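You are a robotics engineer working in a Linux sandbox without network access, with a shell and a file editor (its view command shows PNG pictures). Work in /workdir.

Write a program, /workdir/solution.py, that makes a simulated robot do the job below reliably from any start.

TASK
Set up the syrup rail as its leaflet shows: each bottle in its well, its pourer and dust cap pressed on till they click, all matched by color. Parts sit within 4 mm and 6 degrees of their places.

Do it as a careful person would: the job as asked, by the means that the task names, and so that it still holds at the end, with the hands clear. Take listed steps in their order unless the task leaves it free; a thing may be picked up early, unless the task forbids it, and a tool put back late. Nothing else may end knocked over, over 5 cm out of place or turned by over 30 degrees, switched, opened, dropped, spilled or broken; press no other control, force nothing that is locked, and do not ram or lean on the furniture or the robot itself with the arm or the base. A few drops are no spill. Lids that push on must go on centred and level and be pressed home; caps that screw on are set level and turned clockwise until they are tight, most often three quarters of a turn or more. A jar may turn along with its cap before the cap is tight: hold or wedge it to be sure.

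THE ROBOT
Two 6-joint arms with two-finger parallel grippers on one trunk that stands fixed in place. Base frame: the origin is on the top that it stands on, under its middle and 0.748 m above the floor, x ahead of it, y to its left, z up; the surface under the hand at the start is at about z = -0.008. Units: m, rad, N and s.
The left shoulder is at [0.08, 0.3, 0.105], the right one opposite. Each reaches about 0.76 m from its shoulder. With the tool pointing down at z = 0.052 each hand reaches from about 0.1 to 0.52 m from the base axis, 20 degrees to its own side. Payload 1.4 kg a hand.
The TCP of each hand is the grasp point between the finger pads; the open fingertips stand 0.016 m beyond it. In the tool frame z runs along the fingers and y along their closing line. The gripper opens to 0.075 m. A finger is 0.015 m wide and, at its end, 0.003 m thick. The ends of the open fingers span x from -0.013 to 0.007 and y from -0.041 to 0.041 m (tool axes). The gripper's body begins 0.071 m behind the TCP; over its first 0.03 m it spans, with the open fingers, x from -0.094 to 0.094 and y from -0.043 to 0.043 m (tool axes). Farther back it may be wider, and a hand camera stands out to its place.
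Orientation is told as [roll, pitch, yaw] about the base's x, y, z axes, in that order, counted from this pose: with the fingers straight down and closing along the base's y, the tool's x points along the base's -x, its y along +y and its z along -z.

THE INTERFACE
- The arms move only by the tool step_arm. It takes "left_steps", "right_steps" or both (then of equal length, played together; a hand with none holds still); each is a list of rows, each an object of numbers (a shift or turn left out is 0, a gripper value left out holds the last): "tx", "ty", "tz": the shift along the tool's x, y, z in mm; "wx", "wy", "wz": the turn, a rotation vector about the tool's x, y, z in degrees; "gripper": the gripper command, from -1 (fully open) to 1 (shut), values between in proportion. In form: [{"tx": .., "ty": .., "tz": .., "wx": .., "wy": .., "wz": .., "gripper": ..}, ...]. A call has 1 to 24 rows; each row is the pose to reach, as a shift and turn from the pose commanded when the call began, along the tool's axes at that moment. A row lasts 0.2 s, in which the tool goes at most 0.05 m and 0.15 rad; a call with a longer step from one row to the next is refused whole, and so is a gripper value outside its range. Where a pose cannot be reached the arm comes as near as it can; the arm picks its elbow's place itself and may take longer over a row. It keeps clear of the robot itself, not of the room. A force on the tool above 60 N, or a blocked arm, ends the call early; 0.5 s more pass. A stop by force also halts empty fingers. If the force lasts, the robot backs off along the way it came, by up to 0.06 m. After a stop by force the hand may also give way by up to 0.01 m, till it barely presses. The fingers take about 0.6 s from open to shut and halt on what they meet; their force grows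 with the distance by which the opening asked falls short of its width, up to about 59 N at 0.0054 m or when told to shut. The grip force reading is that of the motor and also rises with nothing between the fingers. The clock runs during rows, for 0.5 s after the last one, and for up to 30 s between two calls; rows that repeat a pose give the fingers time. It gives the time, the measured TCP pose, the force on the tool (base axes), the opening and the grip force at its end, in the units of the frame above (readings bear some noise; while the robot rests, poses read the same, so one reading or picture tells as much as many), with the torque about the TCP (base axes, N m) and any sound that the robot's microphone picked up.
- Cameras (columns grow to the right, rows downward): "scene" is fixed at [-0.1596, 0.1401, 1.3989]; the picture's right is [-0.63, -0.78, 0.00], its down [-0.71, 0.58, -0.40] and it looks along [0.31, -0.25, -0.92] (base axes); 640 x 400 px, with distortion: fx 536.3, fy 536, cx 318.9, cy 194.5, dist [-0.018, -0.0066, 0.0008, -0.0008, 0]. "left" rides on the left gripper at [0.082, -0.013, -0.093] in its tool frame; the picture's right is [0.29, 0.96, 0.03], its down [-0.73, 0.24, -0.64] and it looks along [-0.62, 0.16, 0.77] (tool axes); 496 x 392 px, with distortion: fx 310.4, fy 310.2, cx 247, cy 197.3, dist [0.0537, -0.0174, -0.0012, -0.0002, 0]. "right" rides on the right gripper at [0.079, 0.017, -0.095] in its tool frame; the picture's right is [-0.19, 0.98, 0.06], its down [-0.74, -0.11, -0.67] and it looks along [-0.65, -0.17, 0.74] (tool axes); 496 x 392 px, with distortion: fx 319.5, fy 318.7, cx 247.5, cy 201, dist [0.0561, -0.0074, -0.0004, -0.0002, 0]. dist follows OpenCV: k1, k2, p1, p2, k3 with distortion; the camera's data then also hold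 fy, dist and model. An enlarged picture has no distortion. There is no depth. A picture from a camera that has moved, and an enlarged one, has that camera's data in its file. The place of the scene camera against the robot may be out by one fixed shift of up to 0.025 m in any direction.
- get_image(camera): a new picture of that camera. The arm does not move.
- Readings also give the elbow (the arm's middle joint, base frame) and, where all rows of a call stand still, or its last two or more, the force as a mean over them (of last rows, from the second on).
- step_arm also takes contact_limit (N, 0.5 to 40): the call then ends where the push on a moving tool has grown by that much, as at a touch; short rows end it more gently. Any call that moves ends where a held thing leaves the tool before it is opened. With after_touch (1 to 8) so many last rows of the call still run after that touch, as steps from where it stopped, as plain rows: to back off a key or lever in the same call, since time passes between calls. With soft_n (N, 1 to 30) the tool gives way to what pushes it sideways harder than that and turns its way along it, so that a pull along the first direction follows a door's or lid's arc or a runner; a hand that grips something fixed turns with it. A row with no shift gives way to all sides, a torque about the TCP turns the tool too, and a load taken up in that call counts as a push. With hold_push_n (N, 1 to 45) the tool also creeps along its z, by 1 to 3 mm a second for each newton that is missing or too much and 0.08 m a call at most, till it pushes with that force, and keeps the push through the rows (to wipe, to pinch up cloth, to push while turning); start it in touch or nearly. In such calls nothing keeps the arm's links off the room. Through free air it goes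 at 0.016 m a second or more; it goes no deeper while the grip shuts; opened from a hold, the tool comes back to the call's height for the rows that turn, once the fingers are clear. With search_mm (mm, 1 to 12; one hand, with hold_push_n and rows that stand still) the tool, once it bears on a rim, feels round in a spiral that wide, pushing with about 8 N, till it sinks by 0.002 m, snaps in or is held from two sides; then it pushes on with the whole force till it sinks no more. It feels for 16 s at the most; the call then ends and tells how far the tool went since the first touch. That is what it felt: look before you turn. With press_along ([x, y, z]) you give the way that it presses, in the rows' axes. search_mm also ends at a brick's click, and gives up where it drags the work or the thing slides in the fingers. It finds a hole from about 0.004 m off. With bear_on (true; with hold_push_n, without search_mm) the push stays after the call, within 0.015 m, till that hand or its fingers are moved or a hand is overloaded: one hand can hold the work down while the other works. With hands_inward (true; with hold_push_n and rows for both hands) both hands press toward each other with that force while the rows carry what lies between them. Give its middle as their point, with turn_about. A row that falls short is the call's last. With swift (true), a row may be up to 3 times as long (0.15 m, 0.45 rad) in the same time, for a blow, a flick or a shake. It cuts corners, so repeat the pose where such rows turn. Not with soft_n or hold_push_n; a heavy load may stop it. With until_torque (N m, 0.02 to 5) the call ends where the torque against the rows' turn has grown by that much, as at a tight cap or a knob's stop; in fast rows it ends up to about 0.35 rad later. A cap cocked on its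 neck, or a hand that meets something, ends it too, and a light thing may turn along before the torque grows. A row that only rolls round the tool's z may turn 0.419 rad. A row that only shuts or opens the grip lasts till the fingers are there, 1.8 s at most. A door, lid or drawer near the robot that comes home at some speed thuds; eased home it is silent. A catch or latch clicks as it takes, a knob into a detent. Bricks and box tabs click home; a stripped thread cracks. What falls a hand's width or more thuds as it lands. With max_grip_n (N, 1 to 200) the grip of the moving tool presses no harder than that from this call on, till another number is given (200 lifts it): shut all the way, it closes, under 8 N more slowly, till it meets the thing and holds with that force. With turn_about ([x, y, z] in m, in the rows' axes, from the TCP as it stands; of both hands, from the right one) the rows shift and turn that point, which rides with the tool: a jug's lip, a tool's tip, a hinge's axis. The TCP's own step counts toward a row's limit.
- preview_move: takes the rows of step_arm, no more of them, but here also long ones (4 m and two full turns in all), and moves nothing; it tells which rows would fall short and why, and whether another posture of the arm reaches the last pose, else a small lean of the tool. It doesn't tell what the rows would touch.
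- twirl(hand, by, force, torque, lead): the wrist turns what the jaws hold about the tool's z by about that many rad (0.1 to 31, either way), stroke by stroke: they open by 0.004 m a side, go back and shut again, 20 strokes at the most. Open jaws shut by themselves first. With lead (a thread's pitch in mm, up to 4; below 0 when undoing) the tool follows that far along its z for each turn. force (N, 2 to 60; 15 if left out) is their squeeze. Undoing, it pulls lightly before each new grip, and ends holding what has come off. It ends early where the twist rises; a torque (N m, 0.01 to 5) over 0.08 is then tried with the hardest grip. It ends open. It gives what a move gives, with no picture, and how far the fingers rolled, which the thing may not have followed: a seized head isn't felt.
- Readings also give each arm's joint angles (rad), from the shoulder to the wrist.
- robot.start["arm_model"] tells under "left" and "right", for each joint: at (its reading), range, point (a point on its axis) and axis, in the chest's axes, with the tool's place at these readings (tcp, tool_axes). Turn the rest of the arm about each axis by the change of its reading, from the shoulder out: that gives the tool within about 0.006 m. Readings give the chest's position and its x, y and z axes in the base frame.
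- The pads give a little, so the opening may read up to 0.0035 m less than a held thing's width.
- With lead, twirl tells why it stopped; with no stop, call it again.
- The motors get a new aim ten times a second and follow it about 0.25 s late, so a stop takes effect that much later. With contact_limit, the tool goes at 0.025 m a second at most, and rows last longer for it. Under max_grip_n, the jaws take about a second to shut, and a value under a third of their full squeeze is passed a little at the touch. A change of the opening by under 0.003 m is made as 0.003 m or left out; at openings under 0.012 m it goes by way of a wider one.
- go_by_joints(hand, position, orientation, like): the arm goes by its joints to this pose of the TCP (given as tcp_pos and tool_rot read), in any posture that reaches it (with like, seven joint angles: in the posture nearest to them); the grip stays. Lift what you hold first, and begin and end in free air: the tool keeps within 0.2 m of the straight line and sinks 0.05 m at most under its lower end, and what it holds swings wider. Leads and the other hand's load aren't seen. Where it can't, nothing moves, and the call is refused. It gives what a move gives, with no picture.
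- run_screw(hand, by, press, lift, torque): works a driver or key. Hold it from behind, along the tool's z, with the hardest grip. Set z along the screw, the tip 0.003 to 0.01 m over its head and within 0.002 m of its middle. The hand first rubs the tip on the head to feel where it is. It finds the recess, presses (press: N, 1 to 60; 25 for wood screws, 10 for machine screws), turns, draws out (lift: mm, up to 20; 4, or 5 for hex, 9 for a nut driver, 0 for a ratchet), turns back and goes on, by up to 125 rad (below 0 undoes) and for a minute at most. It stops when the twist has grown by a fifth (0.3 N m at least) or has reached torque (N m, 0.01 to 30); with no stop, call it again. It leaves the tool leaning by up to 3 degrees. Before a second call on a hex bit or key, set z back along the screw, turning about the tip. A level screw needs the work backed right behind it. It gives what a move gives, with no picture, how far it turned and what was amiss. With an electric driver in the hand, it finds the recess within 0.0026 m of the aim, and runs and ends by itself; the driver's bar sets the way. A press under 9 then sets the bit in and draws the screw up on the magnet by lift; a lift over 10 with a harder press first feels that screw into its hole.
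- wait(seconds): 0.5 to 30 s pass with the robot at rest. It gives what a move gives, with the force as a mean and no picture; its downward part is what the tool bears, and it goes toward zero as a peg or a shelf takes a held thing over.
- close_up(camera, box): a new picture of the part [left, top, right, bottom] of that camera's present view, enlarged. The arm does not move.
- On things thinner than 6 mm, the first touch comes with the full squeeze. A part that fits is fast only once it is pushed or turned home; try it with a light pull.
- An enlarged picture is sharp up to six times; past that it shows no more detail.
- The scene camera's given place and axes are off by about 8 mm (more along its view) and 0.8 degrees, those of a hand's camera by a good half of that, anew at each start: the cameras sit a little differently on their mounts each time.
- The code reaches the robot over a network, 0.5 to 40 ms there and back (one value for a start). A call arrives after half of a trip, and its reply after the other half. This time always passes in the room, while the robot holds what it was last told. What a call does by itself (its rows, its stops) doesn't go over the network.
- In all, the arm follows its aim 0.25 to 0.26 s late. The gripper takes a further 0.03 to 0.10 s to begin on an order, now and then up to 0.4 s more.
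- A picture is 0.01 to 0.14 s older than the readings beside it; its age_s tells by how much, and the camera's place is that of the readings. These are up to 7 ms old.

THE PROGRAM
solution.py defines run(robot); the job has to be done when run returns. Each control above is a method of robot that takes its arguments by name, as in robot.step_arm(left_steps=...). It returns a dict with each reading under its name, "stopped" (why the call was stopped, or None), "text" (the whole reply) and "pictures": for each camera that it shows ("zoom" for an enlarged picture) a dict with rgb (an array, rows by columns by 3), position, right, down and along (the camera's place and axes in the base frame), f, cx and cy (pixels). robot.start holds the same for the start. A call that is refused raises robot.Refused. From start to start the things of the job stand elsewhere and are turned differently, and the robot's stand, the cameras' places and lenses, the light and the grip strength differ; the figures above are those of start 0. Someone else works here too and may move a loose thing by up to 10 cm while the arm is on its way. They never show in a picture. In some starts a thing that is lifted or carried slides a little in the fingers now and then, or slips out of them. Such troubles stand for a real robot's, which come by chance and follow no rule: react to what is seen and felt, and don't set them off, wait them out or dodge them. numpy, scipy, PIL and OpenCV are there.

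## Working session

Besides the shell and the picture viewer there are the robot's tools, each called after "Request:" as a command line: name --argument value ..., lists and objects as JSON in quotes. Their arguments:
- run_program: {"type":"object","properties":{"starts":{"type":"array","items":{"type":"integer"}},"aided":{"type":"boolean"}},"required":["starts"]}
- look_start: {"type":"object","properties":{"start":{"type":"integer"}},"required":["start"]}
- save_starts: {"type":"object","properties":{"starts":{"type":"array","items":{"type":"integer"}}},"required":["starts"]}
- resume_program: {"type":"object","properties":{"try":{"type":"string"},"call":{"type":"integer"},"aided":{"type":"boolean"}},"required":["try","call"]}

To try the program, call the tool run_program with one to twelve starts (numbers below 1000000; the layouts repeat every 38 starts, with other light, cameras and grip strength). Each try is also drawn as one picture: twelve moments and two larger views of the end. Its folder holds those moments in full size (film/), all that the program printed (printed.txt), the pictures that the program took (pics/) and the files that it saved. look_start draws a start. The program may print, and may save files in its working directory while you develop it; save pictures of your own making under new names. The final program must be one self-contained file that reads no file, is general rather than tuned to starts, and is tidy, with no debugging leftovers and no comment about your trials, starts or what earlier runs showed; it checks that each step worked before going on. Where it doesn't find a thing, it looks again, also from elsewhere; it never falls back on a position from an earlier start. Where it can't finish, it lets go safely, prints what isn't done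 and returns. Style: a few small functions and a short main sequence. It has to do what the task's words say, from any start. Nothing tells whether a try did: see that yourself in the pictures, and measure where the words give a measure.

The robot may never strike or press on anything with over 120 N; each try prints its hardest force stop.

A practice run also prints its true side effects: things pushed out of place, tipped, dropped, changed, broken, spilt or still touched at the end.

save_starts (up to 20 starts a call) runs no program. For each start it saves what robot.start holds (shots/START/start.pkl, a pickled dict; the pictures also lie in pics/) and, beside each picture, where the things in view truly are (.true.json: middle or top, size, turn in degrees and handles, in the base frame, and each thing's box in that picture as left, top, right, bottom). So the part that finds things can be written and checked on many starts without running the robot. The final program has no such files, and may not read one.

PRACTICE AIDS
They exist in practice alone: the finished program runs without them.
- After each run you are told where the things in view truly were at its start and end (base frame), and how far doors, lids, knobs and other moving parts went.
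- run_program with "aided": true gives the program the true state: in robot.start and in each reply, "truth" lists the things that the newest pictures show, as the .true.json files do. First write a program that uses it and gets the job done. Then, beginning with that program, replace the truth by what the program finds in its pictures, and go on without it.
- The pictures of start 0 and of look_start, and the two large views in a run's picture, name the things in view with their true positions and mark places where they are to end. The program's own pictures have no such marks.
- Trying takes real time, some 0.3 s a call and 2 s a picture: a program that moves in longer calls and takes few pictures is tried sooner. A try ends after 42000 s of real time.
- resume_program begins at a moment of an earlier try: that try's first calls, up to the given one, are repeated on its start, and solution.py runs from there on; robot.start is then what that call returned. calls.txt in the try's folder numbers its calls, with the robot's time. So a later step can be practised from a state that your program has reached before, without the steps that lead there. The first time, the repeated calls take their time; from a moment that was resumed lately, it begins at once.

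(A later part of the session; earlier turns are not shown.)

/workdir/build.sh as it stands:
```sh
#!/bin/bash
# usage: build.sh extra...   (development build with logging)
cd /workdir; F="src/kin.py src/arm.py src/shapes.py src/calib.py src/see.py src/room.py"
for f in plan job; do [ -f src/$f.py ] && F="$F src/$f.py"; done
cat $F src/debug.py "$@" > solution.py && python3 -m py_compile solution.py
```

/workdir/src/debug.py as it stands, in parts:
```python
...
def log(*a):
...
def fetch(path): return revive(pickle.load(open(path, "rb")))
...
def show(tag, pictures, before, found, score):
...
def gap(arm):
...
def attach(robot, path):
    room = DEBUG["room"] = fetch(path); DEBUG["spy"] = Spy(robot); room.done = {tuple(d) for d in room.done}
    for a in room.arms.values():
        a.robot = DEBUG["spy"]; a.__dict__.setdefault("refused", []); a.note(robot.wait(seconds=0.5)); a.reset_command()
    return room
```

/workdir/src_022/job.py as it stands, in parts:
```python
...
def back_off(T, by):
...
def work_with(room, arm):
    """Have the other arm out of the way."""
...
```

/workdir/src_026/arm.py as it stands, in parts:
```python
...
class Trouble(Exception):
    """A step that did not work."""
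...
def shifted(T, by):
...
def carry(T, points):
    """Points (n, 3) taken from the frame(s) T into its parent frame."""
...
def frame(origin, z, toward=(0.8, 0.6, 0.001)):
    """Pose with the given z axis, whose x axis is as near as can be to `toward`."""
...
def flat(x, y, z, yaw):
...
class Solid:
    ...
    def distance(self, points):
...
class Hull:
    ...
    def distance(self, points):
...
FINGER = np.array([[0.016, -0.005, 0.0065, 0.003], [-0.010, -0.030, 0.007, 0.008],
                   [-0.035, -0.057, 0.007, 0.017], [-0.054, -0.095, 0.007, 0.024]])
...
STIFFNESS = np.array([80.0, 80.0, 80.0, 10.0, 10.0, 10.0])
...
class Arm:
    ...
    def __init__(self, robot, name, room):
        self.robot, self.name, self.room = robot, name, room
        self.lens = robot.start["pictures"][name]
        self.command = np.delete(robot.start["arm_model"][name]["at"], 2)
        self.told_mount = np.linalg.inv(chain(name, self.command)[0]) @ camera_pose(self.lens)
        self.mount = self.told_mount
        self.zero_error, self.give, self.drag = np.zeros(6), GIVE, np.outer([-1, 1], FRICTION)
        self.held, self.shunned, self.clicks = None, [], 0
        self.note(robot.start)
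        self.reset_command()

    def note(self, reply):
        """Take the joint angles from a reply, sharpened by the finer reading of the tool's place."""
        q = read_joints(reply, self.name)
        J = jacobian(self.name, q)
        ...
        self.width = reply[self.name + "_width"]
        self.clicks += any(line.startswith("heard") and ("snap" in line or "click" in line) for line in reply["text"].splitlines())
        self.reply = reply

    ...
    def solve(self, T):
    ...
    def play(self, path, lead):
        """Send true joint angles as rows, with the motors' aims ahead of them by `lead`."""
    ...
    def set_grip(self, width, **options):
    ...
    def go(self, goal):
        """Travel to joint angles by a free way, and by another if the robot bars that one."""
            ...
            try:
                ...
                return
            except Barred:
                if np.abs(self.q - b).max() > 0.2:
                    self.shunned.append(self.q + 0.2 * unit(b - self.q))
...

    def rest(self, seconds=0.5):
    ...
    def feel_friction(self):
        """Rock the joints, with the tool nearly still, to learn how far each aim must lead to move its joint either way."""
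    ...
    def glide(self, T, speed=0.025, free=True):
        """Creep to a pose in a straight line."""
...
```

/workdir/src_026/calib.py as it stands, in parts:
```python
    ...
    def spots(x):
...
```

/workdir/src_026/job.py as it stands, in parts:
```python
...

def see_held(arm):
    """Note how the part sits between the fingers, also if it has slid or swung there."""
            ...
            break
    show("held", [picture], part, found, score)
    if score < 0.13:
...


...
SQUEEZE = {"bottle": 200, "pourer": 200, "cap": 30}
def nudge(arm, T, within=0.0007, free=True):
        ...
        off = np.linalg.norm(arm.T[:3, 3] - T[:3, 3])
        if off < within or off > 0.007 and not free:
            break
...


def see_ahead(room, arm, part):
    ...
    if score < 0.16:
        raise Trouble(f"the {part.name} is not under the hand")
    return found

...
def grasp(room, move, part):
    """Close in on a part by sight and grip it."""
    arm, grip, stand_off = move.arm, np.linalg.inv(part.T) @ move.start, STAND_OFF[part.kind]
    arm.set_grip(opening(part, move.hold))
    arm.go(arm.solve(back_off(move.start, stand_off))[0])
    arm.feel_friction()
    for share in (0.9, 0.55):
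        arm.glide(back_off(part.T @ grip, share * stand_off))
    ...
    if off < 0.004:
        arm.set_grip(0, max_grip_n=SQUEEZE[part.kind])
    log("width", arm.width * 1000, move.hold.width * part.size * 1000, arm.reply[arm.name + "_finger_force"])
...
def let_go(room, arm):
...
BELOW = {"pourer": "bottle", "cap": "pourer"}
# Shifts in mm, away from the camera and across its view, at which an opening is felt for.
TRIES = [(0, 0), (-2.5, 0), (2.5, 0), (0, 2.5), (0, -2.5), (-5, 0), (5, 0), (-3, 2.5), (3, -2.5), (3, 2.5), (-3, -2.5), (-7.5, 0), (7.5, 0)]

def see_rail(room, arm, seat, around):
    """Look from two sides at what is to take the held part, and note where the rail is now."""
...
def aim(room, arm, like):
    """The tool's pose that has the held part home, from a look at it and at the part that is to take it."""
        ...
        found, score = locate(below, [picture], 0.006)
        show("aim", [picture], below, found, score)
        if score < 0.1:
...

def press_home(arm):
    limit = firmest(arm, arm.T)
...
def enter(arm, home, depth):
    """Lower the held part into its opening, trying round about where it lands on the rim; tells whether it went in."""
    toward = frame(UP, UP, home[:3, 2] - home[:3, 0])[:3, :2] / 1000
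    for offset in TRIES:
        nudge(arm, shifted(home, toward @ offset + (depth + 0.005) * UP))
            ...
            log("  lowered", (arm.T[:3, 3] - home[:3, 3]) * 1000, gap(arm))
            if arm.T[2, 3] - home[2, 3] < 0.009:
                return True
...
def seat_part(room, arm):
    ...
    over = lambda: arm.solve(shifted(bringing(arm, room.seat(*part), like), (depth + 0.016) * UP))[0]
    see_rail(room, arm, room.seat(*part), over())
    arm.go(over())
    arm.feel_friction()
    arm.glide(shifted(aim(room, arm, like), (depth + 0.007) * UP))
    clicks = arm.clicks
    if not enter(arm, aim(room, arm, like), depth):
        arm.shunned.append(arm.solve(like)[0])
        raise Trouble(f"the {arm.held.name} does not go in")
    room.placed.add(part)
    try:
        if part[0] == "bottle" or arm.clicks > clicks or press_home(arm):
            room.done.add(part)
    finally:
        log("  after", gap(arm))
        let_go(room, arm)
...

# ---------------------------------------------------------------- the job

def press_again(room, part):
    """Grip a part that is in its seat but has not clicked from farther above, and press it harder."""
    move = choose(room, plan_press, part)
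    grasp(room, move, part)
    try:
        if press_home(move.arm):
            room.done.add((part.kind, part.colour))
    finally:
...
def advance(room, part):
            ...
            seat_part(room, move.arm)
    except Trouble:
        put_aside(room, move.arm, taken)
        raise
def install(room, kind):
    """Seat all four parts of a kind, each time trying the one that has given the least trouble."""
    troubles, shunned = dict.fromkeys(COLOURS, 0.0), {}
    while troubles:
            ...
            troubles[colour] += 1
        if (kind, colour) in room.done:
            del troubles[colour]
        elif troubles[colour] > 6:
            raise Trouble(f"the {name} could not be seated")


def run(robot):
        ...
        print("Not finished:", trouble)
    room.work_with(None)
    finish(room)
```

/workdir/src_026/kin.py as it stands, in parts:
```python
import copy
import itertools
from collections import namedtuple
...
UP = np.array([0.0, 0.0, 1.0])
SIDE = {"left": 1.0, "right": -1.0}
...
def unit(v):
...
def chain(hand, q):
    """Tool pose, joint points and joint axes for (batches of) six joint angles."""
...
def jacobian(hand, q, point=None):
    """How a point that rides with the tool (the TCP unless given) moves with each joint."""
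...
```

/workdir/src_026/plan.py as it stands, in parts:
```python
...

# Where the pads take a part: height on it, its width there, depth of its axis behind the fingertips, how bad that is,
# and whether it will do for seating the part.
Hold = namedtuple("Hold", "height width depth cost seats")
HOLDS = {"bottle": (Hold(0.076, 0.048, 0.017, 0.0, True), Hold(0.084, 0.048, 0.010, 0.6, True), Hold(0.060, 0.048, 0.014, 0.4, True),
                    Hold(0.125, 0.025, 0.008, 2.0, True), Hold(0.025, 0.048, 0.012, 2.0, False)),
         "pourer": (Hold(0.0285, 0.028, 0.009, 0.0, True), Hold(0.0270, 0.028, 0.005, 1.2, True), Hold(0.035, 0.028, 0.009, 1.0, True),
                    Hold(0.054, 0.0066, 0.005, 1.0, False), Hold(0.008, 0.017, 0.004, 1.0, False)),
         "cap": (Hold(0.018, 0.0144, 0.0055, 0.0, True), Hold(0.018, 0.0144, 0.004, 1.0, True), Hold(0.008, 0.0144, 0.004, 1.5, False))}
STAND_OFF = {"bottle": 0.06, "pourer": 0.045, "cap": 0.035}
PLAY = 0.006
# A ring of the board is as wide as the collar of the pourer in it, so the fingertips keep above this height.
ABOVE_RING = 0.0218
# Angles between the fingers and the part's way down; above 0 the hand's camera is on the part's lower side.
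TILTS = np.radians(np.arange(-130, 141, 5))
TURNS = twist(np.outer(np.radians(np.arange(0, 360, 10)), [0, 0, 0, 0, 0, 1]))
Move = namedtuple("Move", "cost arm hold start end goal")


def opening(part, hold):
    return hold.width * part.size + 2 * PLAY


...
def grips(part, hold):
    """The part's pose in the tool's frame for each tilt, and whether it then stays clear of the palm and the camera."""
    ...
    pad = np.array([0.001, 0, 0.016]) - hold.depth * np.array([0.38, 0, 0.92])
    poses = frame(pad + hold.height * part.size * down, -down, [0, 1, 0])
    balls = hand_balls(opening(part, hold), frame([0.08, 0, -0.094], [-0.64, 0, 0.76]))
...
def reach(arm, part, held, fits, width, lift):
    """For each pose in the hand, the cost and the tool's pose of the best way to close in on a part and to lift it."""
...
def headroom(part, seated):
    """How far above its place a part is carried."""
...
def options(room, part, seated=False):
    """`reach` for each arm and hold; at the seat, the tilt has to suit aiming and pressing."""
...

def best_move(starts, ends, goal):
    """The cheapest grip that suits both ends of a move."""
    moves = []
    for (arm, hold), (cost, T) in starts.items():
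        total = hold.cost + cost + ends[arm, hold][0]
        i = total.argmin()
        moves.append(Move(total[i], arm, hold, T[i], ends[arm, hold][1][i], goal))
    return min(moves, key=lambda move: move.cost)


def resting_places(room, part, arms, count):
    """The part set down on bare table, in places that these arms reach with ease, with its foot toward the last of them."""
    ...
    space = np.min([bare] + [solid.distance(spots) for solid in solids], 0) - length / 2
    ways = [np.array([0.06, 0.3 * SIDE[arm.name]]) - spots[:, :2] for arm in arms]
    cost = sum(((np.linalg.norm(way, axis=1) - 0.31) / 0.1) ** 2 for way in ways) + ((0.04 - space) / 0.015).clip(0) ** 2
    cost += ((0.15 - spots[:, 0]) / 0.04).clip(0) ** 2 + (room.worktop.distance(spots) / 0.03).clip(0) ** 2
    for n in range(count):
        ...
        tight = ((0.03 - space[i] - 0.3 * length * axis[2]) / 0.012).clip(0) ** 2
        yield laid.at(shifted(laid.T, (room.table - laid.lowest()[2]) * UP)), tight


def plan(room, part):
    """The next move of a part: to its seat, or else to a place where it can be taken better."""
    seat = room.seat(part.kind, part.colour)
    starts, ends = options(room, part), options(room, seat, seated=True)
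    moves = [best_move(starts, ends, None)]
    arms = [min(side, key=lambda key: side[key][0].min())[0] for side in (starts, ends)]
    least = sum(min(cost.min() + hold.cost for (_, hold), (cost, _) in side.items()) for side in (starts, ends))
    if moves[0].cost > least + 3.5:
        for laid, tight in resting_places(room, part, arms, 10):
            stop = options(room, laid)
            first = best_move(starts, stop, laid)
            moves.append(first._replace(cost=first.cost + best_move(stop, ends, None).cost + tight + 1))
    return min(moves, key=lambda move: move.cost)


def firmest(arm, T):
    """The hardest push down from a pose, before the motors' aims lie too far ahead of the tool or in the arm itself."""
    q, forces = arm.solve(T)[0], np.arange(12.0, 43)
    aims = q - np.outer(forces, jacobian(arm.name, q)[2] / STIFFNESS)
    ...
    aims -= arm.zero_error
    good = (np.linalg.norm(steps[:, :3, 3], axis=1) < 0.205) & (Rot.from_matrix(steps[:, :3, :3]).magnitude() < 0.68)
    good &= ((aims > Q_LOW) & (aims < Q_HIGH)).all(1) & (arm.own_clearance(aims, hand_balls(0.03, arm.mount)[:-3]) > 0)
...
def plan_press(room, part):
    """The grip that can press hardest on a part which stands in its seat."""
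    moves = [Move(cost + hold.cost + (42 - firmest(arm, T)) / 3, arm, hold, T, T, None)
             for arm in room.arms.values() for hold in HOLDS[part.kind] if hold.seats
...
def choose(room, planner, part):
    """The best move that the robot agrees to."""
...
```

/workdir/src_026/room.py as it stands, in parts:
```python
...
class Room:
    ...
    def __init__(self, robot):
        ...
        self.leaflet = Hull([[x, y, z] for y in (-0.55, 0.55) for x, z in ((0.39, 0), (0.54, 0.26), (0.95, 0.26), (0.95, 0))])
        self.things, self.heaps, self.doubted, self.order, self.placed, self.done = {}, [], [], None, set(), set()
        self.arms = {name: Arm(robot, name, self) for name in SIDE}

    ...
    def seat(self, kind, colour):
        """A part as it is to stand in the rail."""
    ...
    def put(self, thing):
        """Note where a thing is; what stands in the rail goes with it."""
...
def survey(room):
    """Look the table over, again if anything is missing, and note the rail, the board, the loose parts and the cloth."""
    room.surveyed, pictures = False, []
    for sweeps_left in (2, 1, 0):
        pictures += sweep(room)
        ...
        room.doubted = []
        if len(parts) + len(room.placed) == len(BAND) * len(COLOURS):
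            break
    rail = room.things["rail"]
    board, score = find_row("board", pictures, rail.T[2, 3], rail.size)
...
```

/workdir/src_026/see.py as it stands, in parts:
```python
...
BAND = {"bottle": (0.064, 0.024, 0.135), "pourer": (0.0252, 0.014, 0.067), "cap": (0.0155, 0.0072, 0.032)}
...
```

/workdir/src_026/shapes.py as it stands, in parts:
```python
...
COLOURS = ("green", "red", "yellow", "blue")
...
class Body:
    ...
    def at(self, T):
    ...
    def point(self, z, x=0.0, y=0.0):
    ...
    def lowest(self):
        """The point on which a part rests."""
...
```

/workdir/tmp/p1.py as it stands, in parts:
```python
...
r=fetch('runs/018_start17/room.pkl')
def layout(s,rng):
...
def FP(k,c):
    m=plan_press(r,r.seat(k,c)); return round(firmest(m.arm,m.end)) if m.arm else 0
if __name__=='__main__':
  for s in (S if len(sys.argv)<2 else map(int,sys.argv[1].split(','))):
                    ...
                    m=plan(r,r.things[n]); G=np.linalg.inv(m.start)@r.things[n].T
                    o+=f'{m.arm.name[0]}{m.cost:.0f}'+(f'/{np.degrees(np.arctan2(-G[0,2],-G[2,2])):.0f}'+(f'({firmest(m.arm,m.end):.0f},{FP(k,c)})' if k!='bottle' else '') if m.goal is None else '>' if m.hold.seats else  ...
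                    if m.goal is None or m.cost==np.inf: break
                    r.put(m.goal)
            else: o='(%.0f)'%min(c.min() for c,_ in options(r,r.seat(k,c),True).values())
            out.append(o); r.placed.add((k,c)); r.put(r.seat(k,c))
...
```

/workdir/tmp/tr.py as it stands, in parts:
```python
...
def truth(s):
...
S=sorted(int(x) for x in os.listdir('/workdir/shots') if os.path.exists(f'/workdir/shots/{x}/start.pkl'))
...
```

View /workdir/tmp/a.png

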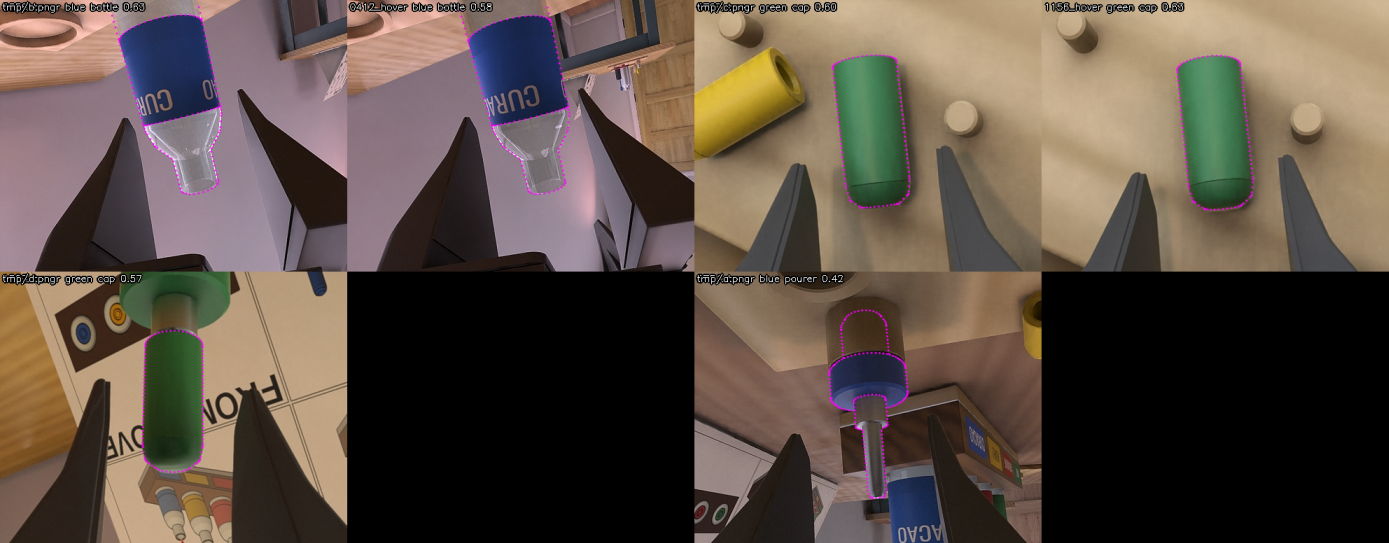

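```bash
cd /workdir && python - <<'E'
import sys; sys.path.insert(0,'tmp'); from ed import *
s=open('src/plan.py').read(); a=s.index('# Where the pads take'); b=s.index('STAND_OFF =')
s=s[:a]+'''# Where the pads take a part: height on it, its width there, depth of its axis behind the fingertips, how bad that is,
# whether it will do for seating the part, the room beside each open finger, and the angle by which closing turns the part.
PLAY = 0.006
Hold = namedtuple("Hold", "height width depth cost seats play slant", defaults=(True, PLAY, 0.0))
HOLDS = {"bottle": [Hold(0.076, 0.048, 0.017, 0.0), Hold(0.084, 0.048, 0.010, 0.6), Hold(0.060, 0.048, 0.014, 0.4),
                    Hold(0.125, 0.025, 0.008, 2.0), Hold(0.025, 0.048, 0.012, 2.0, False)],
         "pourer": [Hold(0.0285, 0.028, 0.009, 0.0), Hold(0.0270, 0.028, 0.005, 1.2), Hold(0.035, 0.028, 0.009, 1.0),
                    Hold(0.054, 0.0066, 0.005, 1.0, False), Hold(0.008, 0.017, 0.004, 1.0, False)],
         "cap": [Hold(0.018, 0.0144, 0.0055, 0.0), Hold(0.018, 0.0144, 0.004, 1.0), Hold(0.018, 0.0144, 0.0045, 1.5, True, 0.003),
                 Hold(0.008, 0.0144, 0.004, 1.5, False)]}
SLANTED = {kind: [hold._replace(cost=hold.cost + 4, seats=False, slant=slant) for hold in holds for slant in (-0.5, 0.5)
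                  if hold.width < 0.026 and hold.play == PLAY] for kind, holds in HOLDS.items()}
'''+s[b:]
s=s.replace('''"cap": 0.035}
PLAY = 0.006
''','''"cap": 0.035}
''')
open('src/plan.py','w').write(s)
fn('plan','opening','''def opening(part, hold):
    return (hold.width * part.size + 0.012 * abs(hold.slant)) / np.cos(hold.slant) + 2 * hold.play
''')
sub('plan','''    poses = frame(pad + hold.height * part.size * down, -down, [0, 1, 0])''','''    poses = flat(0, 0, 0, hold.slant) @ frame(pad + hold.height * part.size * down, -down, [0, 1, 0])''')
fn('plan','options','''def options(room, part, holds, seated=False):
    """`reach` for each hold and arm, the nearer arm first; at the seat, the tilt has to suit aiming and pressing."""
    suits = ((TILTS - 0.25) / 1.2) ** 2 if part.kind == "bottle" else np.where(TILTS > 0.3, np.abs((TILTS - 0.75) / 0.55) ** 3, np.inf)
    found = {}
    for arm, hold in itertools.product(sorted(room.arms.values(), key=lambda arm: -SIDE[arm.name] * part.T[1, 3]), holds):
        held, fits = grips(part, hold)
        if part.kind == "pourer" and part.upright and not seated:
            tips = carry(np.linalg.inv(held), np.array([[x, 0, FINGER[0, 0]] for x in FINGER[0, 1:3]]))
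            fits &= tips[..., 2].min(1) > ABOVE_RING * part.size
        cost, T = reach(arm, part, held, fits & (hold.seats or not seated), opening(part, hold), headroom(part, seated))
        found[arm, hold] = cost + (suits if seated else 0), T
    return found
''')
fn('plan','best_move','''def best_move(starts, ends, goal):
    """The cheapest grip that suits both ends of a move."""
    ends = {(arm, *hold[:3]): end for (arm, hold), end in ends.items()}
    moves = []
    for (arm, hold), (cost, T) in starts.items():
        end_cost, end = ends[(arm, *hold[:3])]
        total = hold.cost + cost + end_cost
        i = total.argmin()
        moves.append(Move(total[i], arm, hold, T[i], end[i], goal))
    return min(moves, key=lambda move: move.cost)
''')
fn('plan','plan','''def plan(room, part):
    """The next move of a part: to its seat, or else to a place where it can be taken better."""
    holds = HOLDS[part.kind]
    cheapest = lambda side: min(((cost.min() + hold.cost, arm) for (arm, hold), (cost, _) in side.items()), key=lambda pair: pair[0])
    starts, ends = options(room, part, holds), options(room, room.seat(part.kind, part.colour), holds, seated=True)
    if cheapest(starts)[0] > 5 and not part.upright:
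        starts.update(options(room, part, SLANTED[part.kind]))
    least, arms = zip(cheapest(starts), cheapest(ends))
    best = best_move(starts, ends, None)
    for n, (laid, tight) in enumerate(resting_places(room, part, arms, 30)):
        if best.cost <= sum(least) + 3.5 + 0.01 * n ** 2 - 1.5 * (best.goal is not None):
            break
        stop = options(room, laid, holds)
        first = best_move(starts, stop, laid)
        first = first._replace(cost=first.cost + min(best_move(stop, ends, None).cost, least[1] + 12) + tight + 1)
        best = min(best, first, key=lambda move: move.cost)
    return best
''')
sub('plan','''    ways = [np.array([0.06, 0.3 * SIDE[arm.name]]) - spots[:, :2] for arm in arms]
    cost = sum(((np.linalg.norm(way, axis=1) - 0.31) / 0.1) ** 2 for way in ways) + ((0.04 - space) / 0.015).clip(0) ** 2
''','''    hemmed = sum(((0.15 - np.min([solid.distance(spots + 0.06 * UP) for solid in group], 0)) / 0.05).clip(0)
                 for group in ([room.leaflet], [solid for solid in solids if solid is not room.leaflet and solid.middle[2] > room.table + 0.04])) ** 2
    ways = [np.array([0.06, 0.3 * SIDE[arm.name]]) - spots[:, :2] for arm in arms]
    cost = sum(((np.linalg.norm(way, axis=1) - 0.31) / 0.1) ** 2 for way in ways) + ((0.04 - space) / 0.015).clip(0) ** 2 + hemmed
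''')
sub('plan',"(room.table - laid.lowest()[2]) * UP)), tight","(room.table - laid.lowest()[2]) * UP)), tight + 0.3 * hemmed[i]")
sub('plan','np.arange(12.0, 43)','np.arange(12.0, 53)')
sub('plan','< 0.205)','< 0.195)'); sub('plan','< 0.68)','< 0.64)')
sub('plan','(42 - firmest(arm, T)) / 3','(52 - firmest(arm, T)) / 3')

# job
sub('job','''def see_held(arm):''','''def as_far(found, before, picture, height):
    """A part found in one picture, which tells its distance badly: that stays nearly as before, unless the part has moved."""
    ray, moved = unit(found.point(height) - picture.T[:3, 3]), found.point(height) - before.point(height)
    doubt = max(0.9 - np.sum(np.cross(moved, ray) ** 2) / 0.006 ** 2, 0)
    return found.at(shifted(found.T, -doubt * (moved @ ray) * ray))


def see_held(arm):''')
sub('job','''    show("held", [picture], part, found, score)''','''    found = as_far(found, part, picture, BAND[part.kind][0])
    show("held", [picture], part, found, score)''')
sub('job','''        show("aim", [picture], below, found, score)''','''        found = as_far(found, below, picture, BAND[below.kind][2])
        show("aim", [picture], below, found, score)''')
sub('job','''TRIES = [(0, 0), (-2.5, 0), (2.5, 0), (0, 2.5), (0, -2.5), (-5, 0), (5, 0), (-3, 2.5), (3, -2.5), (3, 2.5), (-3, -2.5), (-7.5, 0), (7.5, 0)]''',
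'''# A cap gets only the small ones, since it could pass beside the spout.
TRIES = [(0, 0), (2.5, 0), (-2.5, 0), (0, 2), (0, -2), (5, 0), (-5, 0), (3, -2.5), (-3, 2.5), (3, 2.5), (-3, -2.5), (7.5, 0), (-7.5, 0)]''')
sub('job','''    for offset in TRIES:''','''    for offset in TRIES[:5 if arm.held.kind == "cap" else None]:''')
sub('job','''    see_rail(room, arm, room.seat(*part), over())
    arm.go(over())
    arm.feel_friction()
    arm.glide(shifted(aim(room, arm, like), (depth + 0.007) * UP))
    clicks = arm.clicks
    if not enter(arm, aim(room, arm, like), depth):
''','''    clicks = arm.clicks
    for _ in range(2):
        see_rail(room, arm, room.seat(*part), over())
        arm.go(over())
        arm.feel_friction()
        arm.glide(shifted(aim(room, arm, like), (depth + 0.007) * UP))
        if enter(arm, aim(room, arm, like), depth):
            break
    else:
''')
sub('job','''    room.placed.add(part)
''','''    room.placed.add(part), room.entered.add(part)
''')
sub('job','''    except Barred:
        arm.rest()''','''    except Trouble:
        arm.rest()''')
sub('job','''max_grip_n=SQUEEZE[part.kind])''','''max_grip_n=200 if (part.kind, part.colour) in room.placed else SQUEEZE[part.kind])''')
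sub('job','''        raise Trouble(f"the {part.name} is not under the hand")''','''        raise (Lost if (part.kind, part.colour) in room.placed else Trouble)(f"the {part.name} is not under the hand")''')
sub('job','''        if off < within or''','''        if off > 0.002: log("  nudge", free, off * 1000, (arm.q - arm.solve(T)[0]) * 1000, arm.reading, (arm.drag.ravel() * 1000).round())
        if off < within or''')
# room
sub('room','''        self.things, self.heaps, self.doubted, self.order, self.placed, self.done = {}, [], [], None, set(), set()
''','''        self.things, self.heaps, self.doubted, self.order = {}, [], [], None
        # Parts, as (kind, colour), that were let go in their seats, that are taken to be there now, and that are home.
        self.entered, self.placed, self.done = set(), set(), set()
''')
sub('room','''    room.surveyed, pictures = False, []
''','''    room.surveyed, room.placed, pictures = False, set(room.done), []
''')
sub('room','''        if len(parts) + len(room.placed) == len(BAND) * len(COLOURS):
            break
''','''        loose = {(part.kind, part.colour) for part in parts}
        if len(loose | room.entered) == len(BAND) * len(COLOURS):
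            break
    room.placed = room.entered - loose
''')
E
sed -i "s/options(r,r.seat(k,c),True)/options(r,r.seat(k,c),HOLDS[k],True)/; s/else '>' if m.hold.seats else '»')/else ('>' if m.hold.seats else '~' if m.hold.slant else '»')+'@%.0f,%.0f '%tuple(m.goal.T[:2,3]*100))/" tmp/p1.py
python - <<'E'
import sys; sys.path.insert(0,'/workdir/tmp')
from tr import truth,S
print([s for s in S if 'syrup rail' in truth(s)])
E
(timeout 560 python tmp/p1.py 13,11,30,0,1 > tmp/p1.out 2>&1 &) ; timeout 560 python tmp/p1.py 20,7,2,4,19; cat tmp/p1.out
```

```text
[0, 1, 2, 3, 4, 5, 6, 7, 8, 9, 10, 11, 12, 13, 14, 15, 16, 17, 19, 20, 21, 22, 23, 24, 25, 27, 28, 29, 30, 31, 33, 34, 35, 36, 37]
20 r0/55 l0/55 l6/95 l0/55 | r3»@14,5 l0/55(21,52) r1/40(35,52) r4»@17,10 l1/70(21,52) r4»@19,-12 r1/70(25,52) | r3/65(24,52) r3/55(32,52) r6>@19,-46 r2/60(27,52) r5»@16,7 l2/55(31,52) | 47s
7 l0/50 l0/50 l1/-50 l3>@13,14 l1/65 | r1/40(45,52) r0/55(29,52) r0/50(28,52) r1/40(34,49) | r6/60(33,52) r8/65(27,52) r5>@17,8 r2/65(24,52) r0/40(29,42) | 31s
2 l0/45 l1/20 l1/15 l1/15 | r3»@21,-11 r1/65(20,52) r1/40(36,52) r3/75(21,52) r1/40(32,51) | r4/65(24,52) r6»@17,-3 r2/55(27,52) r5/90(21,52) r6>@17,5 r2/75(20,49) | 38s
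4 r0/55 l1/25 r0/55 r0/55 | r3>@24,7 l1/70(20,51) r3»@21,-10 r1/65(26,52) r2/75(25,52) r8»@22,-4 r2/70(23,52) | r3/60(22,43) r2/70(24,52) r5>@20,-1 r2/70(26,52) r2/65(23,52) | 37s
19 l1/15 l1/-45 l1/15 l1/15 | r3»@16,2 r0/55(21,52) r3»@20,-2 r1/65(19,52) r2/40(29,52) r1/35(32,52) | r2/60(20,52) r6»@17,-5 r2/65(20,52) r3/60(21,52) r3/70(21,52) | 31s
13 l0/35 l1/60 l0/35 l0/35 | r3/85(20,35) r2>@31,-41 r1/60(22,49) (0) r6»@29,-24 r1/70(23,52) | r5>@14,-7 r2/55(28,31) r9/75(20,42) r3/60(24,51) r4/75(23,52) | 32s
11 l0/50 r0/50 (0) r0/50 | r3»@15,-1 l1/60(22,52) r3»@15,7 l1/60(30,52) r3>@14,5 r1/55(24,52) r3/75(19,52) | r7»@18,10 l2/55(23,52) r5>@17,3 l2/65(26,52) r7>@17,5 r2/60(32,52) r3/55(30,52) | 40s
30 l0/55 r1/65 l3/65 r0/55 | r3»@22,-13 r0/55(26,51) r4»@14,6 r2/75(22,52) r3>@16,-3 l0/55(24,52) r3»@24,-11 r0/55(33,52) | (0) r5»@22,-11 r2/55(25,52) r3/70(26,52) r4/75(17,52) | 42s
0 l0/35 r0/35 r0/35 r0/50 | r3»@18,8 l1/70(19,52) (0) r2>@15,1 l0/55(25,52) r4/65(12,52) | r3/70(25,52) r3/60(27,52) (0) r5>@17,-2 l2/60(19,52) | 26s
1 l0/35 r0/40 (0) r1/20 | r3>@14,-1 l1/60(26,52) r1/55(12,52) r4>@14,-4 l1/65(22,52) r3>@33,-9 r2/70(25,52) | r4/60(12,52) r5/50(37,51) r6>@19,-4 r2/65(14,52) r3/65(24,52) | 34s
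```

```bash
cd /workdir && sed -n 1246,1258p runs/026_start13/calls.txt; cat src/exp11.py; cat > tmp/p2.py <<'E'
exec(open('/workdir/tmp/p1.py').read().split("if __name__")[0])
for s in S[int(sys.argv[1])::2]:
    layout(s,np.random.default_rng(s)); o=[]
    for k in BAND:
        for c in COLOURS: r.placed.add((k,c)); r.put(r.seat(k,c))
        if k!='bottle': o+=[FP(k,c) for c in COLOURS]
    if min(o)<46: print(s,o,flush=True)
E
(python tmp/p2.py 0 > tmp/p2.out &); python tmp/p2.py 1; sleep 5; cat tmp/p2.out
```

```text
1246 1626.0 s step_arm
1247 1627.9 s step_arm
1248 1627.9 s get_image
1249 1630.6 s step_arm
1250 1632.9 s step_arm
1251 1635.2 s step_arm
1252 1637.7 s step_arm
1253 1639.8 s step_arm
1254 1641.7 s step_arm
1255 1641.7 s get_image
1256 1642.6 s step_arm
1257 1644.9 s step_arm
1258 1645.7 s preview_move
def run(robot):
    room=attach(robot,'/workdir/runs/022_start4/room0645.pkl'); arm=room.arms['right']
    d=fetch('/workdir/runs/022_start4/s0678_held.pkl'); arm.held=d['found'].at(arm.mount@np.linalg.inv(d['pictures'][0].T)@d['found'].T)
    q=arm.q; p0=arm.T[:3,3]; log(q)
    J=jacobian(arm.name,q,(arm.T@arm.held.T)[:3,3]).T/STIFFNESS[:,None]
    def st(tag):
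        D=np.linalg.inv(chain(arm.name,arm.reading)[0])@chain(arm.name,arm.command)[0]
        log(tag,arm.reply['right_force'],arm.reply['right_ft_torque'],(arm.T[:3,3]-p0)*1000,(arm.q-q)*1000,np.linalg.norm(D[:3,3]),Rot.from_matrix(D[:3,:3]).magnitude(),gap(arm))
    def ramp(a,b): arm.play(np.tile(q,(8,1)),arm.drag.mean(0)+np.linspace(-a*UP,-b*UP,8)@J.T); st(f'dq{b}')
    def hp(n,rows=15,**k):
        down=(-UP@chain(arm.name,arm.command)[0][:3,:3]).tolist()
        arm.note(arm.robot.step_arm(right_steps=[{'tx':0}]*rows,hold_push_n=n,press_along=down,**k)); st(f'hp{n} {k}')
    ramp(0,18)
    try:
        for f in range(18,42,2): ramp(f,f+2)
    except Trouble as t: log(t)
    arm.reset_command(); st('reset')
    q=arm.q; ramp(0,26)
    orig=arm.robot.r.step_arm
    try:
        for f in range(26,42,3):
            down=(-UP@chain(arm.name,arm.command)[0][:3,:3]).tolist()
            arm.robot.__dict__['step_arm']=lambda swift=None,**k: orig(**k,hold_push_n=f+1.5,press_along=down,bear_on=True)
            arm.play(np.tile(q,(2,1)),arm.drag.mean(0)+np.linspace(-(f+1.5)*UP,-(f+3)*UP,2)@J.T); st(f'hq{f+3}')
    except Trouble as t: log(t)
    arm.reset_command(); st('reset')
    open("/workdir/NOTES.md"); print(' '*3000)
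5 [52, 52, 52, 50, 52, 52, 52, 42]
7 [52, 52, 52, 49, 52, 52, 52, 42]
9 [30, 52, 52, 52, 27, 51, 52, 52]
13 [35, 49, 52, 52, 31, 42, 51, 52]
24 [51, 48, 49, 50, 50, 41, 50, 51]
29 [52, 51, 52, 52, 52, 43, 44, 52]
4 [51, 52, 52, 52, 43, 52, 52, 52]
6 [41, 52, 52, 52, 36, 49, 52, 52]
21 [49, 50, 52, 52, 42, 50, 52, 52]
23 [52, 52, 52, 50, 52, 52, 44, 40]
25 [52, 52, 51, 41, 52, 52, 43, 36]
30 [51, 52, 52, 52, 43, 52, 52, 52]
33 [52, 50, 52, 52, 52, 42, 52, 52]
```

```bash
cd /workdir && sed -n 1048,1053p runs/026_start13/calls.txt; cat > src/exp12.py <<'E'
def run(robot):
    room=attach(robot,'/workdir/runs/026_start13/room1039.pkl'); arm=room.arms['left']
    d=fetch('/workdir/runs/026_start13/s1048_hover.pkl'); arm.held=d['found'].at(np.linalg.inv(arm.T)@d['found'].T)
    arm.robot.get_image(camera='left')
    q=arm.q; p0=arm.T[:3,3]; log(q,firmest(arm,arm.T))
    give=jacobian(arm.name,q,(arm.T@arm.held.T)[:3,3])/STIFFNESS
    for F in (20,28,32,36,40,44,48,52):
        f=np.r_[4,8,F*.45,F*.75,F,F,F*.7,F*.35,4,4,0]
        lead=arm.drag.mean(0)-np.outer(f,UP)@give
        D=np.linalg.inv(chain(arm.name,q)[0])@chain(arm.name,q+lead[4])[0]
        log('jab',F,np.linalg.norm(D[:3,3]),Rot.from_matrix(D[:3,:3]).magnitude(),q+lead[4]-arm.zero_error)
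        try: arm.play(np.tile(q,(len(f),1)),lead)
        except Trouble as t: log(t)
        log((arm.T[:3,3]-p0)*1000,gap(arm))
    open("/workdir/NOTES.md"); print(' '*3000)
E
./build.sh src/exp12.py
```

```text
1048 1377.1 s close_up
1049 1379.2 s step_arm
1050 1380.7 s step_arm
1051 1383.4 s step_arm
1052 1385.7 s step_arm
1053 1388.0 s step_arm
```

Request:
resume_program --try "026_start13" --call 1050 --aided true

```text
start 13: the program ran to its end; ended at 1405 s after 25 calls; force stops 0; side effects: sy dust mint is still touched; picture: runs/027_start13/film.png
truly, at the start (base frame, m): syrup rail middle [0.365, -0.002, 0.017], turned -179.0 degrees; mint bottle middle [0.421, 0.207, 0.068], turned 5.0 degrees; grenadine bottle middle [0.184, 0.374, 0.016], turned -145.0 degrees; honey bottle middle [0.33, 0.174, 0.068], turned 177.0 degrees; curacao bottle middle [0.388, 0.298, 0.068], turned -104.0 degrees; green pourer middle [0.462, -0.347, 0.016], turned -147.0 degrees; green dust cap middle [0.41, -0.315, 0.01], turned -26.0 degrees; red pourer middle [0.523, -0.241, 0.016], turned -104.0 degrees; red dust cap middle [0.38, -0.463, 0.002], turned -6.0 degrees; yellow dust cap middle [0.374, -0.313, 0.01], turned 33.0 degrees; blue pourer middle [0.651, -0.29, 0.009], turned 0.0 degrees; blue dust cap middle [0.439, -0.414, 0.01], turned 3.0 degrees; syrup bottle board middle [0.359, 0.236, 0.003], turned -70.0 degrees; pourer board middle [0.464, -0.361, 0.009], turned -72.0 degrees; syrup rail leaflet middle [0.617, 0.039, 0.123], turned -80.0 degrees; folded green t-shirt middle [0.321, -0.687, 0.004]
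truly, at the end (base frame, m): syrup rail middle [0.365, -0.002, 0.017], turned -179.0 degrees; mint bottle middle [0.465, 0.001, 0.072], turned 28.0 degrees; grenadine bottle middle [0.399, -0.002, 0.072], turned 98.0 degrees; honey bottle middle [0.33, -0.002, 0.072], turned -175.0 degrees; curacao bottle middle [0.262, -0.002, 0.072], turned -103.0 degrees; green pourer middle [0.464, 0.0, 0.152], turned -116.0 degrees; green dust cap middle [0.464, 0.0, 0.175], turned -145.0 degrees; red pourer middle [0.399, -0.002, 0.152], turned -105.0 degrees; red dust cap middle [0.38, -0.463, 0.002], turned -6.0 degrees; yellow pourer middle [0.33, -0.002, 0.152], turned 168.0 degrees; yellow dust cap middle [0.375, -0.312, 0.01], turned 39.0 degrees; blue pourer middle [0.262, -0.002, 0.152], turned -99.0 degrees; blue dust cap middle [0.441, -0.414, 0.01], turned -1.0 degrees; syrup rail leaflet middle [0.617, 0.039, 0.123], turned -80.0 degrees; syrup bottle board middle [0.359, 0.236, 0.003], turned -70.0 degrees; pourer board middle [0.464, -0.36, 0.009], turned -72.0 degrees
```

```bash
cd /workdir; grep -v "^ *$\|TEXT stopped" runs/027_start13/printed.txt | cut -c1-200
```

```text
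 1384 [0.298 0.683 1.047 1.279 0.711 1.765] 33.0
 1384 jab 20 0.113 0.394 [0.331 0.791 1.1   1.28  1.048 1.742]
 1387 [0.666 0.325 2.61 ] true(fwd,left,up) [0.  0.  5.5] tilt 1
 1387 jab 28 0.158 0.553 [0.331 0.836 1.128 1.303 1.175 1.742]
 1390 [ 1.088  0.516 -0.35 ] true(fwd,left,up) [ 1.2 -0.8  2.5] tilt 2
 1390 jab 32 0.179 0.632 [0.331 0.858 1.142 1.315 1.239 1.743]
 1392 [ 0.192  0.259 -1.327] true(fwd,left,up) [ 1.3 -0.6  1.5] tilt 1
 1392 jab 36 0.2 0.711 [0.331 0.88  1.156 1.327 1.303 1.743]
 1395 [0.311 1.483 1.898] true(fwd,left,up) [ 1.2 -0.7  4.5] tilt 2
 1395 jab 40 0.22 0.789 [0.331 0.903 1.17  1.338 1.367 1.743]
 1395    TEXT heard: snap
 1397 STOP stopped in row 8 (left hand): the arm was blocked; the commanded pose is now the measured one [0.333 0.664 1.054 1.208 0.761 1.744] [0.333 0.667 1.023 1.218 0.724 1.74 ]
 1398 the left arm was stopped in row 8 (left hand): the arm was blocked; the commanded pose is now the measured one
 1398 [-0.815  0.222 -2.603] true(fwd,left,up) [ 0.2 -1.   0.5] tilt 2
 1398 jab 44 0.24 0.867 [0.331 0.925 1.184 1.35  1.431 1.744]
 1400 STOP stopped in row 7 (left hand): the arm was blocked; the commanded pose is now the measured one [0.335 0.667 1.053 1.209 0.761 1.742] [0.333 0.667 1.023 1.218 0.724 1.74 ]
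 1400 the left arm was stopped in row 7 (left hand): the arm was blocked; the commanded pose is now the measured one
 1400 [-0.497  0.385 -2.4  ] true(fwd,left,up) [ 1.2 -0.8  0.5] tilt 2
 1400 jab 48 0.259 0.945 [0.331 0.947 1.198 1.362 1.495 1.744]
 1402 STOP stopped in row 7 (left hand): the arm was blocked; the commanded pose is now the measured one [0.33  0.675 1.05  1.214 0.763 1.733] [0.333 0.667 1.023 1.218 0.724 1.74 ]
 1403 the left arm was stopped in row 7 (left hand): the arm was blocked; the commanded pose is now the measured one
 1403 [-1.068 -0.454 -2.151] true(fwd,left,up) [1.  0.2 0.5] tilt 1
 1403 jab 52 0.277 1.023 [0.331 0.97  1.212 1.373 1.558 1.744]
 1405 STOP stopped in row 7 (left hand): the arm was blocked; the commanded pose is now the measured one [0.331 0.679 1.049 1.227 0.766 1.723] [0.333 0.667 1.023 1.218 0.724 1.74 ]
 1405 the left arm was stopped in row 7 (left hand): the arm was blocked; the commanded pose is now the measured one
 1405 [-0.815  0.032 -3.72 ] true(fwd,left,up) [0.  0.  0.5] tilt 1
```

```bash
cd /workdir && python - <<'E'
import sys; sys.path.insert(0,'tmp'); from ed import *
sub('arm','self.held, self.shunned, self.clicks = None, [], 0','self.held, self.shunned, self.clicked = None, [], False')
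sub('arm','self.clicks += any(','self.clicked |= any(')
sub('job','''    arm.set_grip(opening(part, move.hold))
    arm.go(arm.solve(back_off(move.start, stand_off))[0])
''','''    arm.set_grip(opening(part, move.hold))
    arm.go(arm.solve(back_off(move.start, stand_off))[0])
    arm.clicked = False
''')
fn('job','press','''def push(arm, q, forces):
    """Bear on the held part with a force (base axes) for each row, by aiming the soft joints beyond their posture."""
    give = jacobian(arm.name, q, (chain(arm.name, q)[0] @ arm.held.T)[:3, 3]) / STIFFNESS
    arm.play(np.tile(q, (len(forces), 1)), arm.drag.mean(0) + forces @ give)


def press(arm, forces, sway):
    """Push the held part straight down, harder by steps and with a sideways sway, until it clicks."""
    q, before = arm.q, 0.0
    with contextlib.suppress(Trouble):
        for force in itertools.takewhile(lambda _: not arm.clicked, forces):
            rise = np.linspace(-before * UP, -force * UP, 2 + int((force - before) / 3))
            push(arm, q, np.r_[rise, sway * TURNS[:35:7, :3, 0] - force * UP, rise[-1:]])
            log("  pressed", force, arm.reply[arm.name + "_force"], (arm.T[:3, 3] - chain(arm.name, q)[0][:3, 3]) * 1000)
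            before = force
        push(arm, arm.q, np.linspace(-before * UP, -0.5 * UP, 7))


def shove(arm, forces):
    """Brief pushes, which may be harder than the arm can keep up, until the held part clicks."""
    q = arm.q
    for force in itertools.takewhile(lambda _: not arm.clicked, forces):
        with contextlib.suppress(Trouble):
            push(arm, q, -force * np.outer([0.1, 0.2, 0.45, 0.75, 1, 1, 0.7, 0.35, 0.1, 0.05, 0.01], UP))
        log("  pressed", force + 100)
''')
fn('job','press_home','''def press_home(room, arm, by_all_means):
    """Press the held part on until it clicks, and let go; a bottle just stands in its well."""
    part, limit = (arm.held.kind, arm.held.colour), firmest(arm, arm.T)
    room.placed.add(part), room.entered.add(part)
    try:
        if part[0] in BELOW:
            press(arm, np.r_[np.arange(9, limit - 1, 4), limit], 1.5)
            shove(arm, np.arange(limit + 4, min(1.9 * limit, HARDEST + 4), 4) if by_all_means else [])
        log("  after", gap(arm))
        let_go(room, arm)
    finally:
        room.put(room.seat(*part))
        if arm.clicked or part[0] not in BELOW:
            room.done.add(part)
''')
s=open('src/job.py').read()
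a=s.index('    room.placed.add(part), room.entered.add(part)\n    try:\n        if part[0] == "bottle"'); b=s.index('\n\n# ---------------------------------------------------------------- the job')
s=s[:a]+'    press_home(room, arm, by_all_means=False)\n'+s[b:]
s=s.replace('    clicks = arm.clicks\n','')
open('src/job.py','w').write(s)
fn('job','press_again','''def press_again(room, part):
    """Grip a part that is in its seat but has not clicked from farther above, and press it harder."""
    move = choose(room, plan_press, part)
    grasp(room, move, part)
    press_home(room, move.arm, by_all_means=True)
    move.arm.shunned.append(move.arm.solve(move.start)[0])
''')
sub('job','''            if arm.T[2, 3] - home[2, 3] < 0.009:''','''            if arm.clicked or -0.0075 < arm.T[2, 3] - home[2, 3] < 0.009:''')
sub('job','''    troubles, shunned = dict.fromkeys(COLOURS, 0.0), {}''','''    troubles, shunned = {colour: 0.0 for colour in COLOURS if kind not in BELOW or (BELOW[kind], colour) in room.placed}, {}''')
sub('job','''        if (kind, colour) in room.done:
            del troubles[colour]
        elif troubles[colour] > 6:
            raise Trouble(f"the {name} could not be seated")
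''','''        if (kind, colour) in room.done or troubles[colour] > 8:
            del troubles[colour]
''')
sub('job','''    room.work_with(None)
''','''    for kind, colour in itertools.product(BAND, COLOURS):
        if (kind, colour) not in room.done:
            print(f"Not finished: the {colour} {kind} is not home.")
    room.work_with(None)
''')
sub('kin','import copy\n','import contextlib\nimport copy\n')
sub('plan','np.arange(12.0, 53)','np.arange(12.0, HARDEST + 1)'); sub('plan','(52 - firmest','(HARDEST - firmest')
sub('plan','Move = namedtuple','HARDEST = 52.0\nMove = namedtuple')
sub('debug','a.__dict__.setdefault("refused", []); ','a.clicked = False; ')
E
grep -h " lowered " runs/026*/printed.txt | sed -E 's/.*lowered \[([^]]*)\].*/\1/' | awk '{print $3}' | sort -n | awk '{a[NR]=$1} END{print NR, a[1],a[2],a[3],a[4],a[int(NR/2)],a[NR-2],a[NR-1],a[NR]}'; ./build.sh
```

```text
93 -3.238 -2.888 -2.813 -2.638 0.565 5.231 9.329 12.879
```

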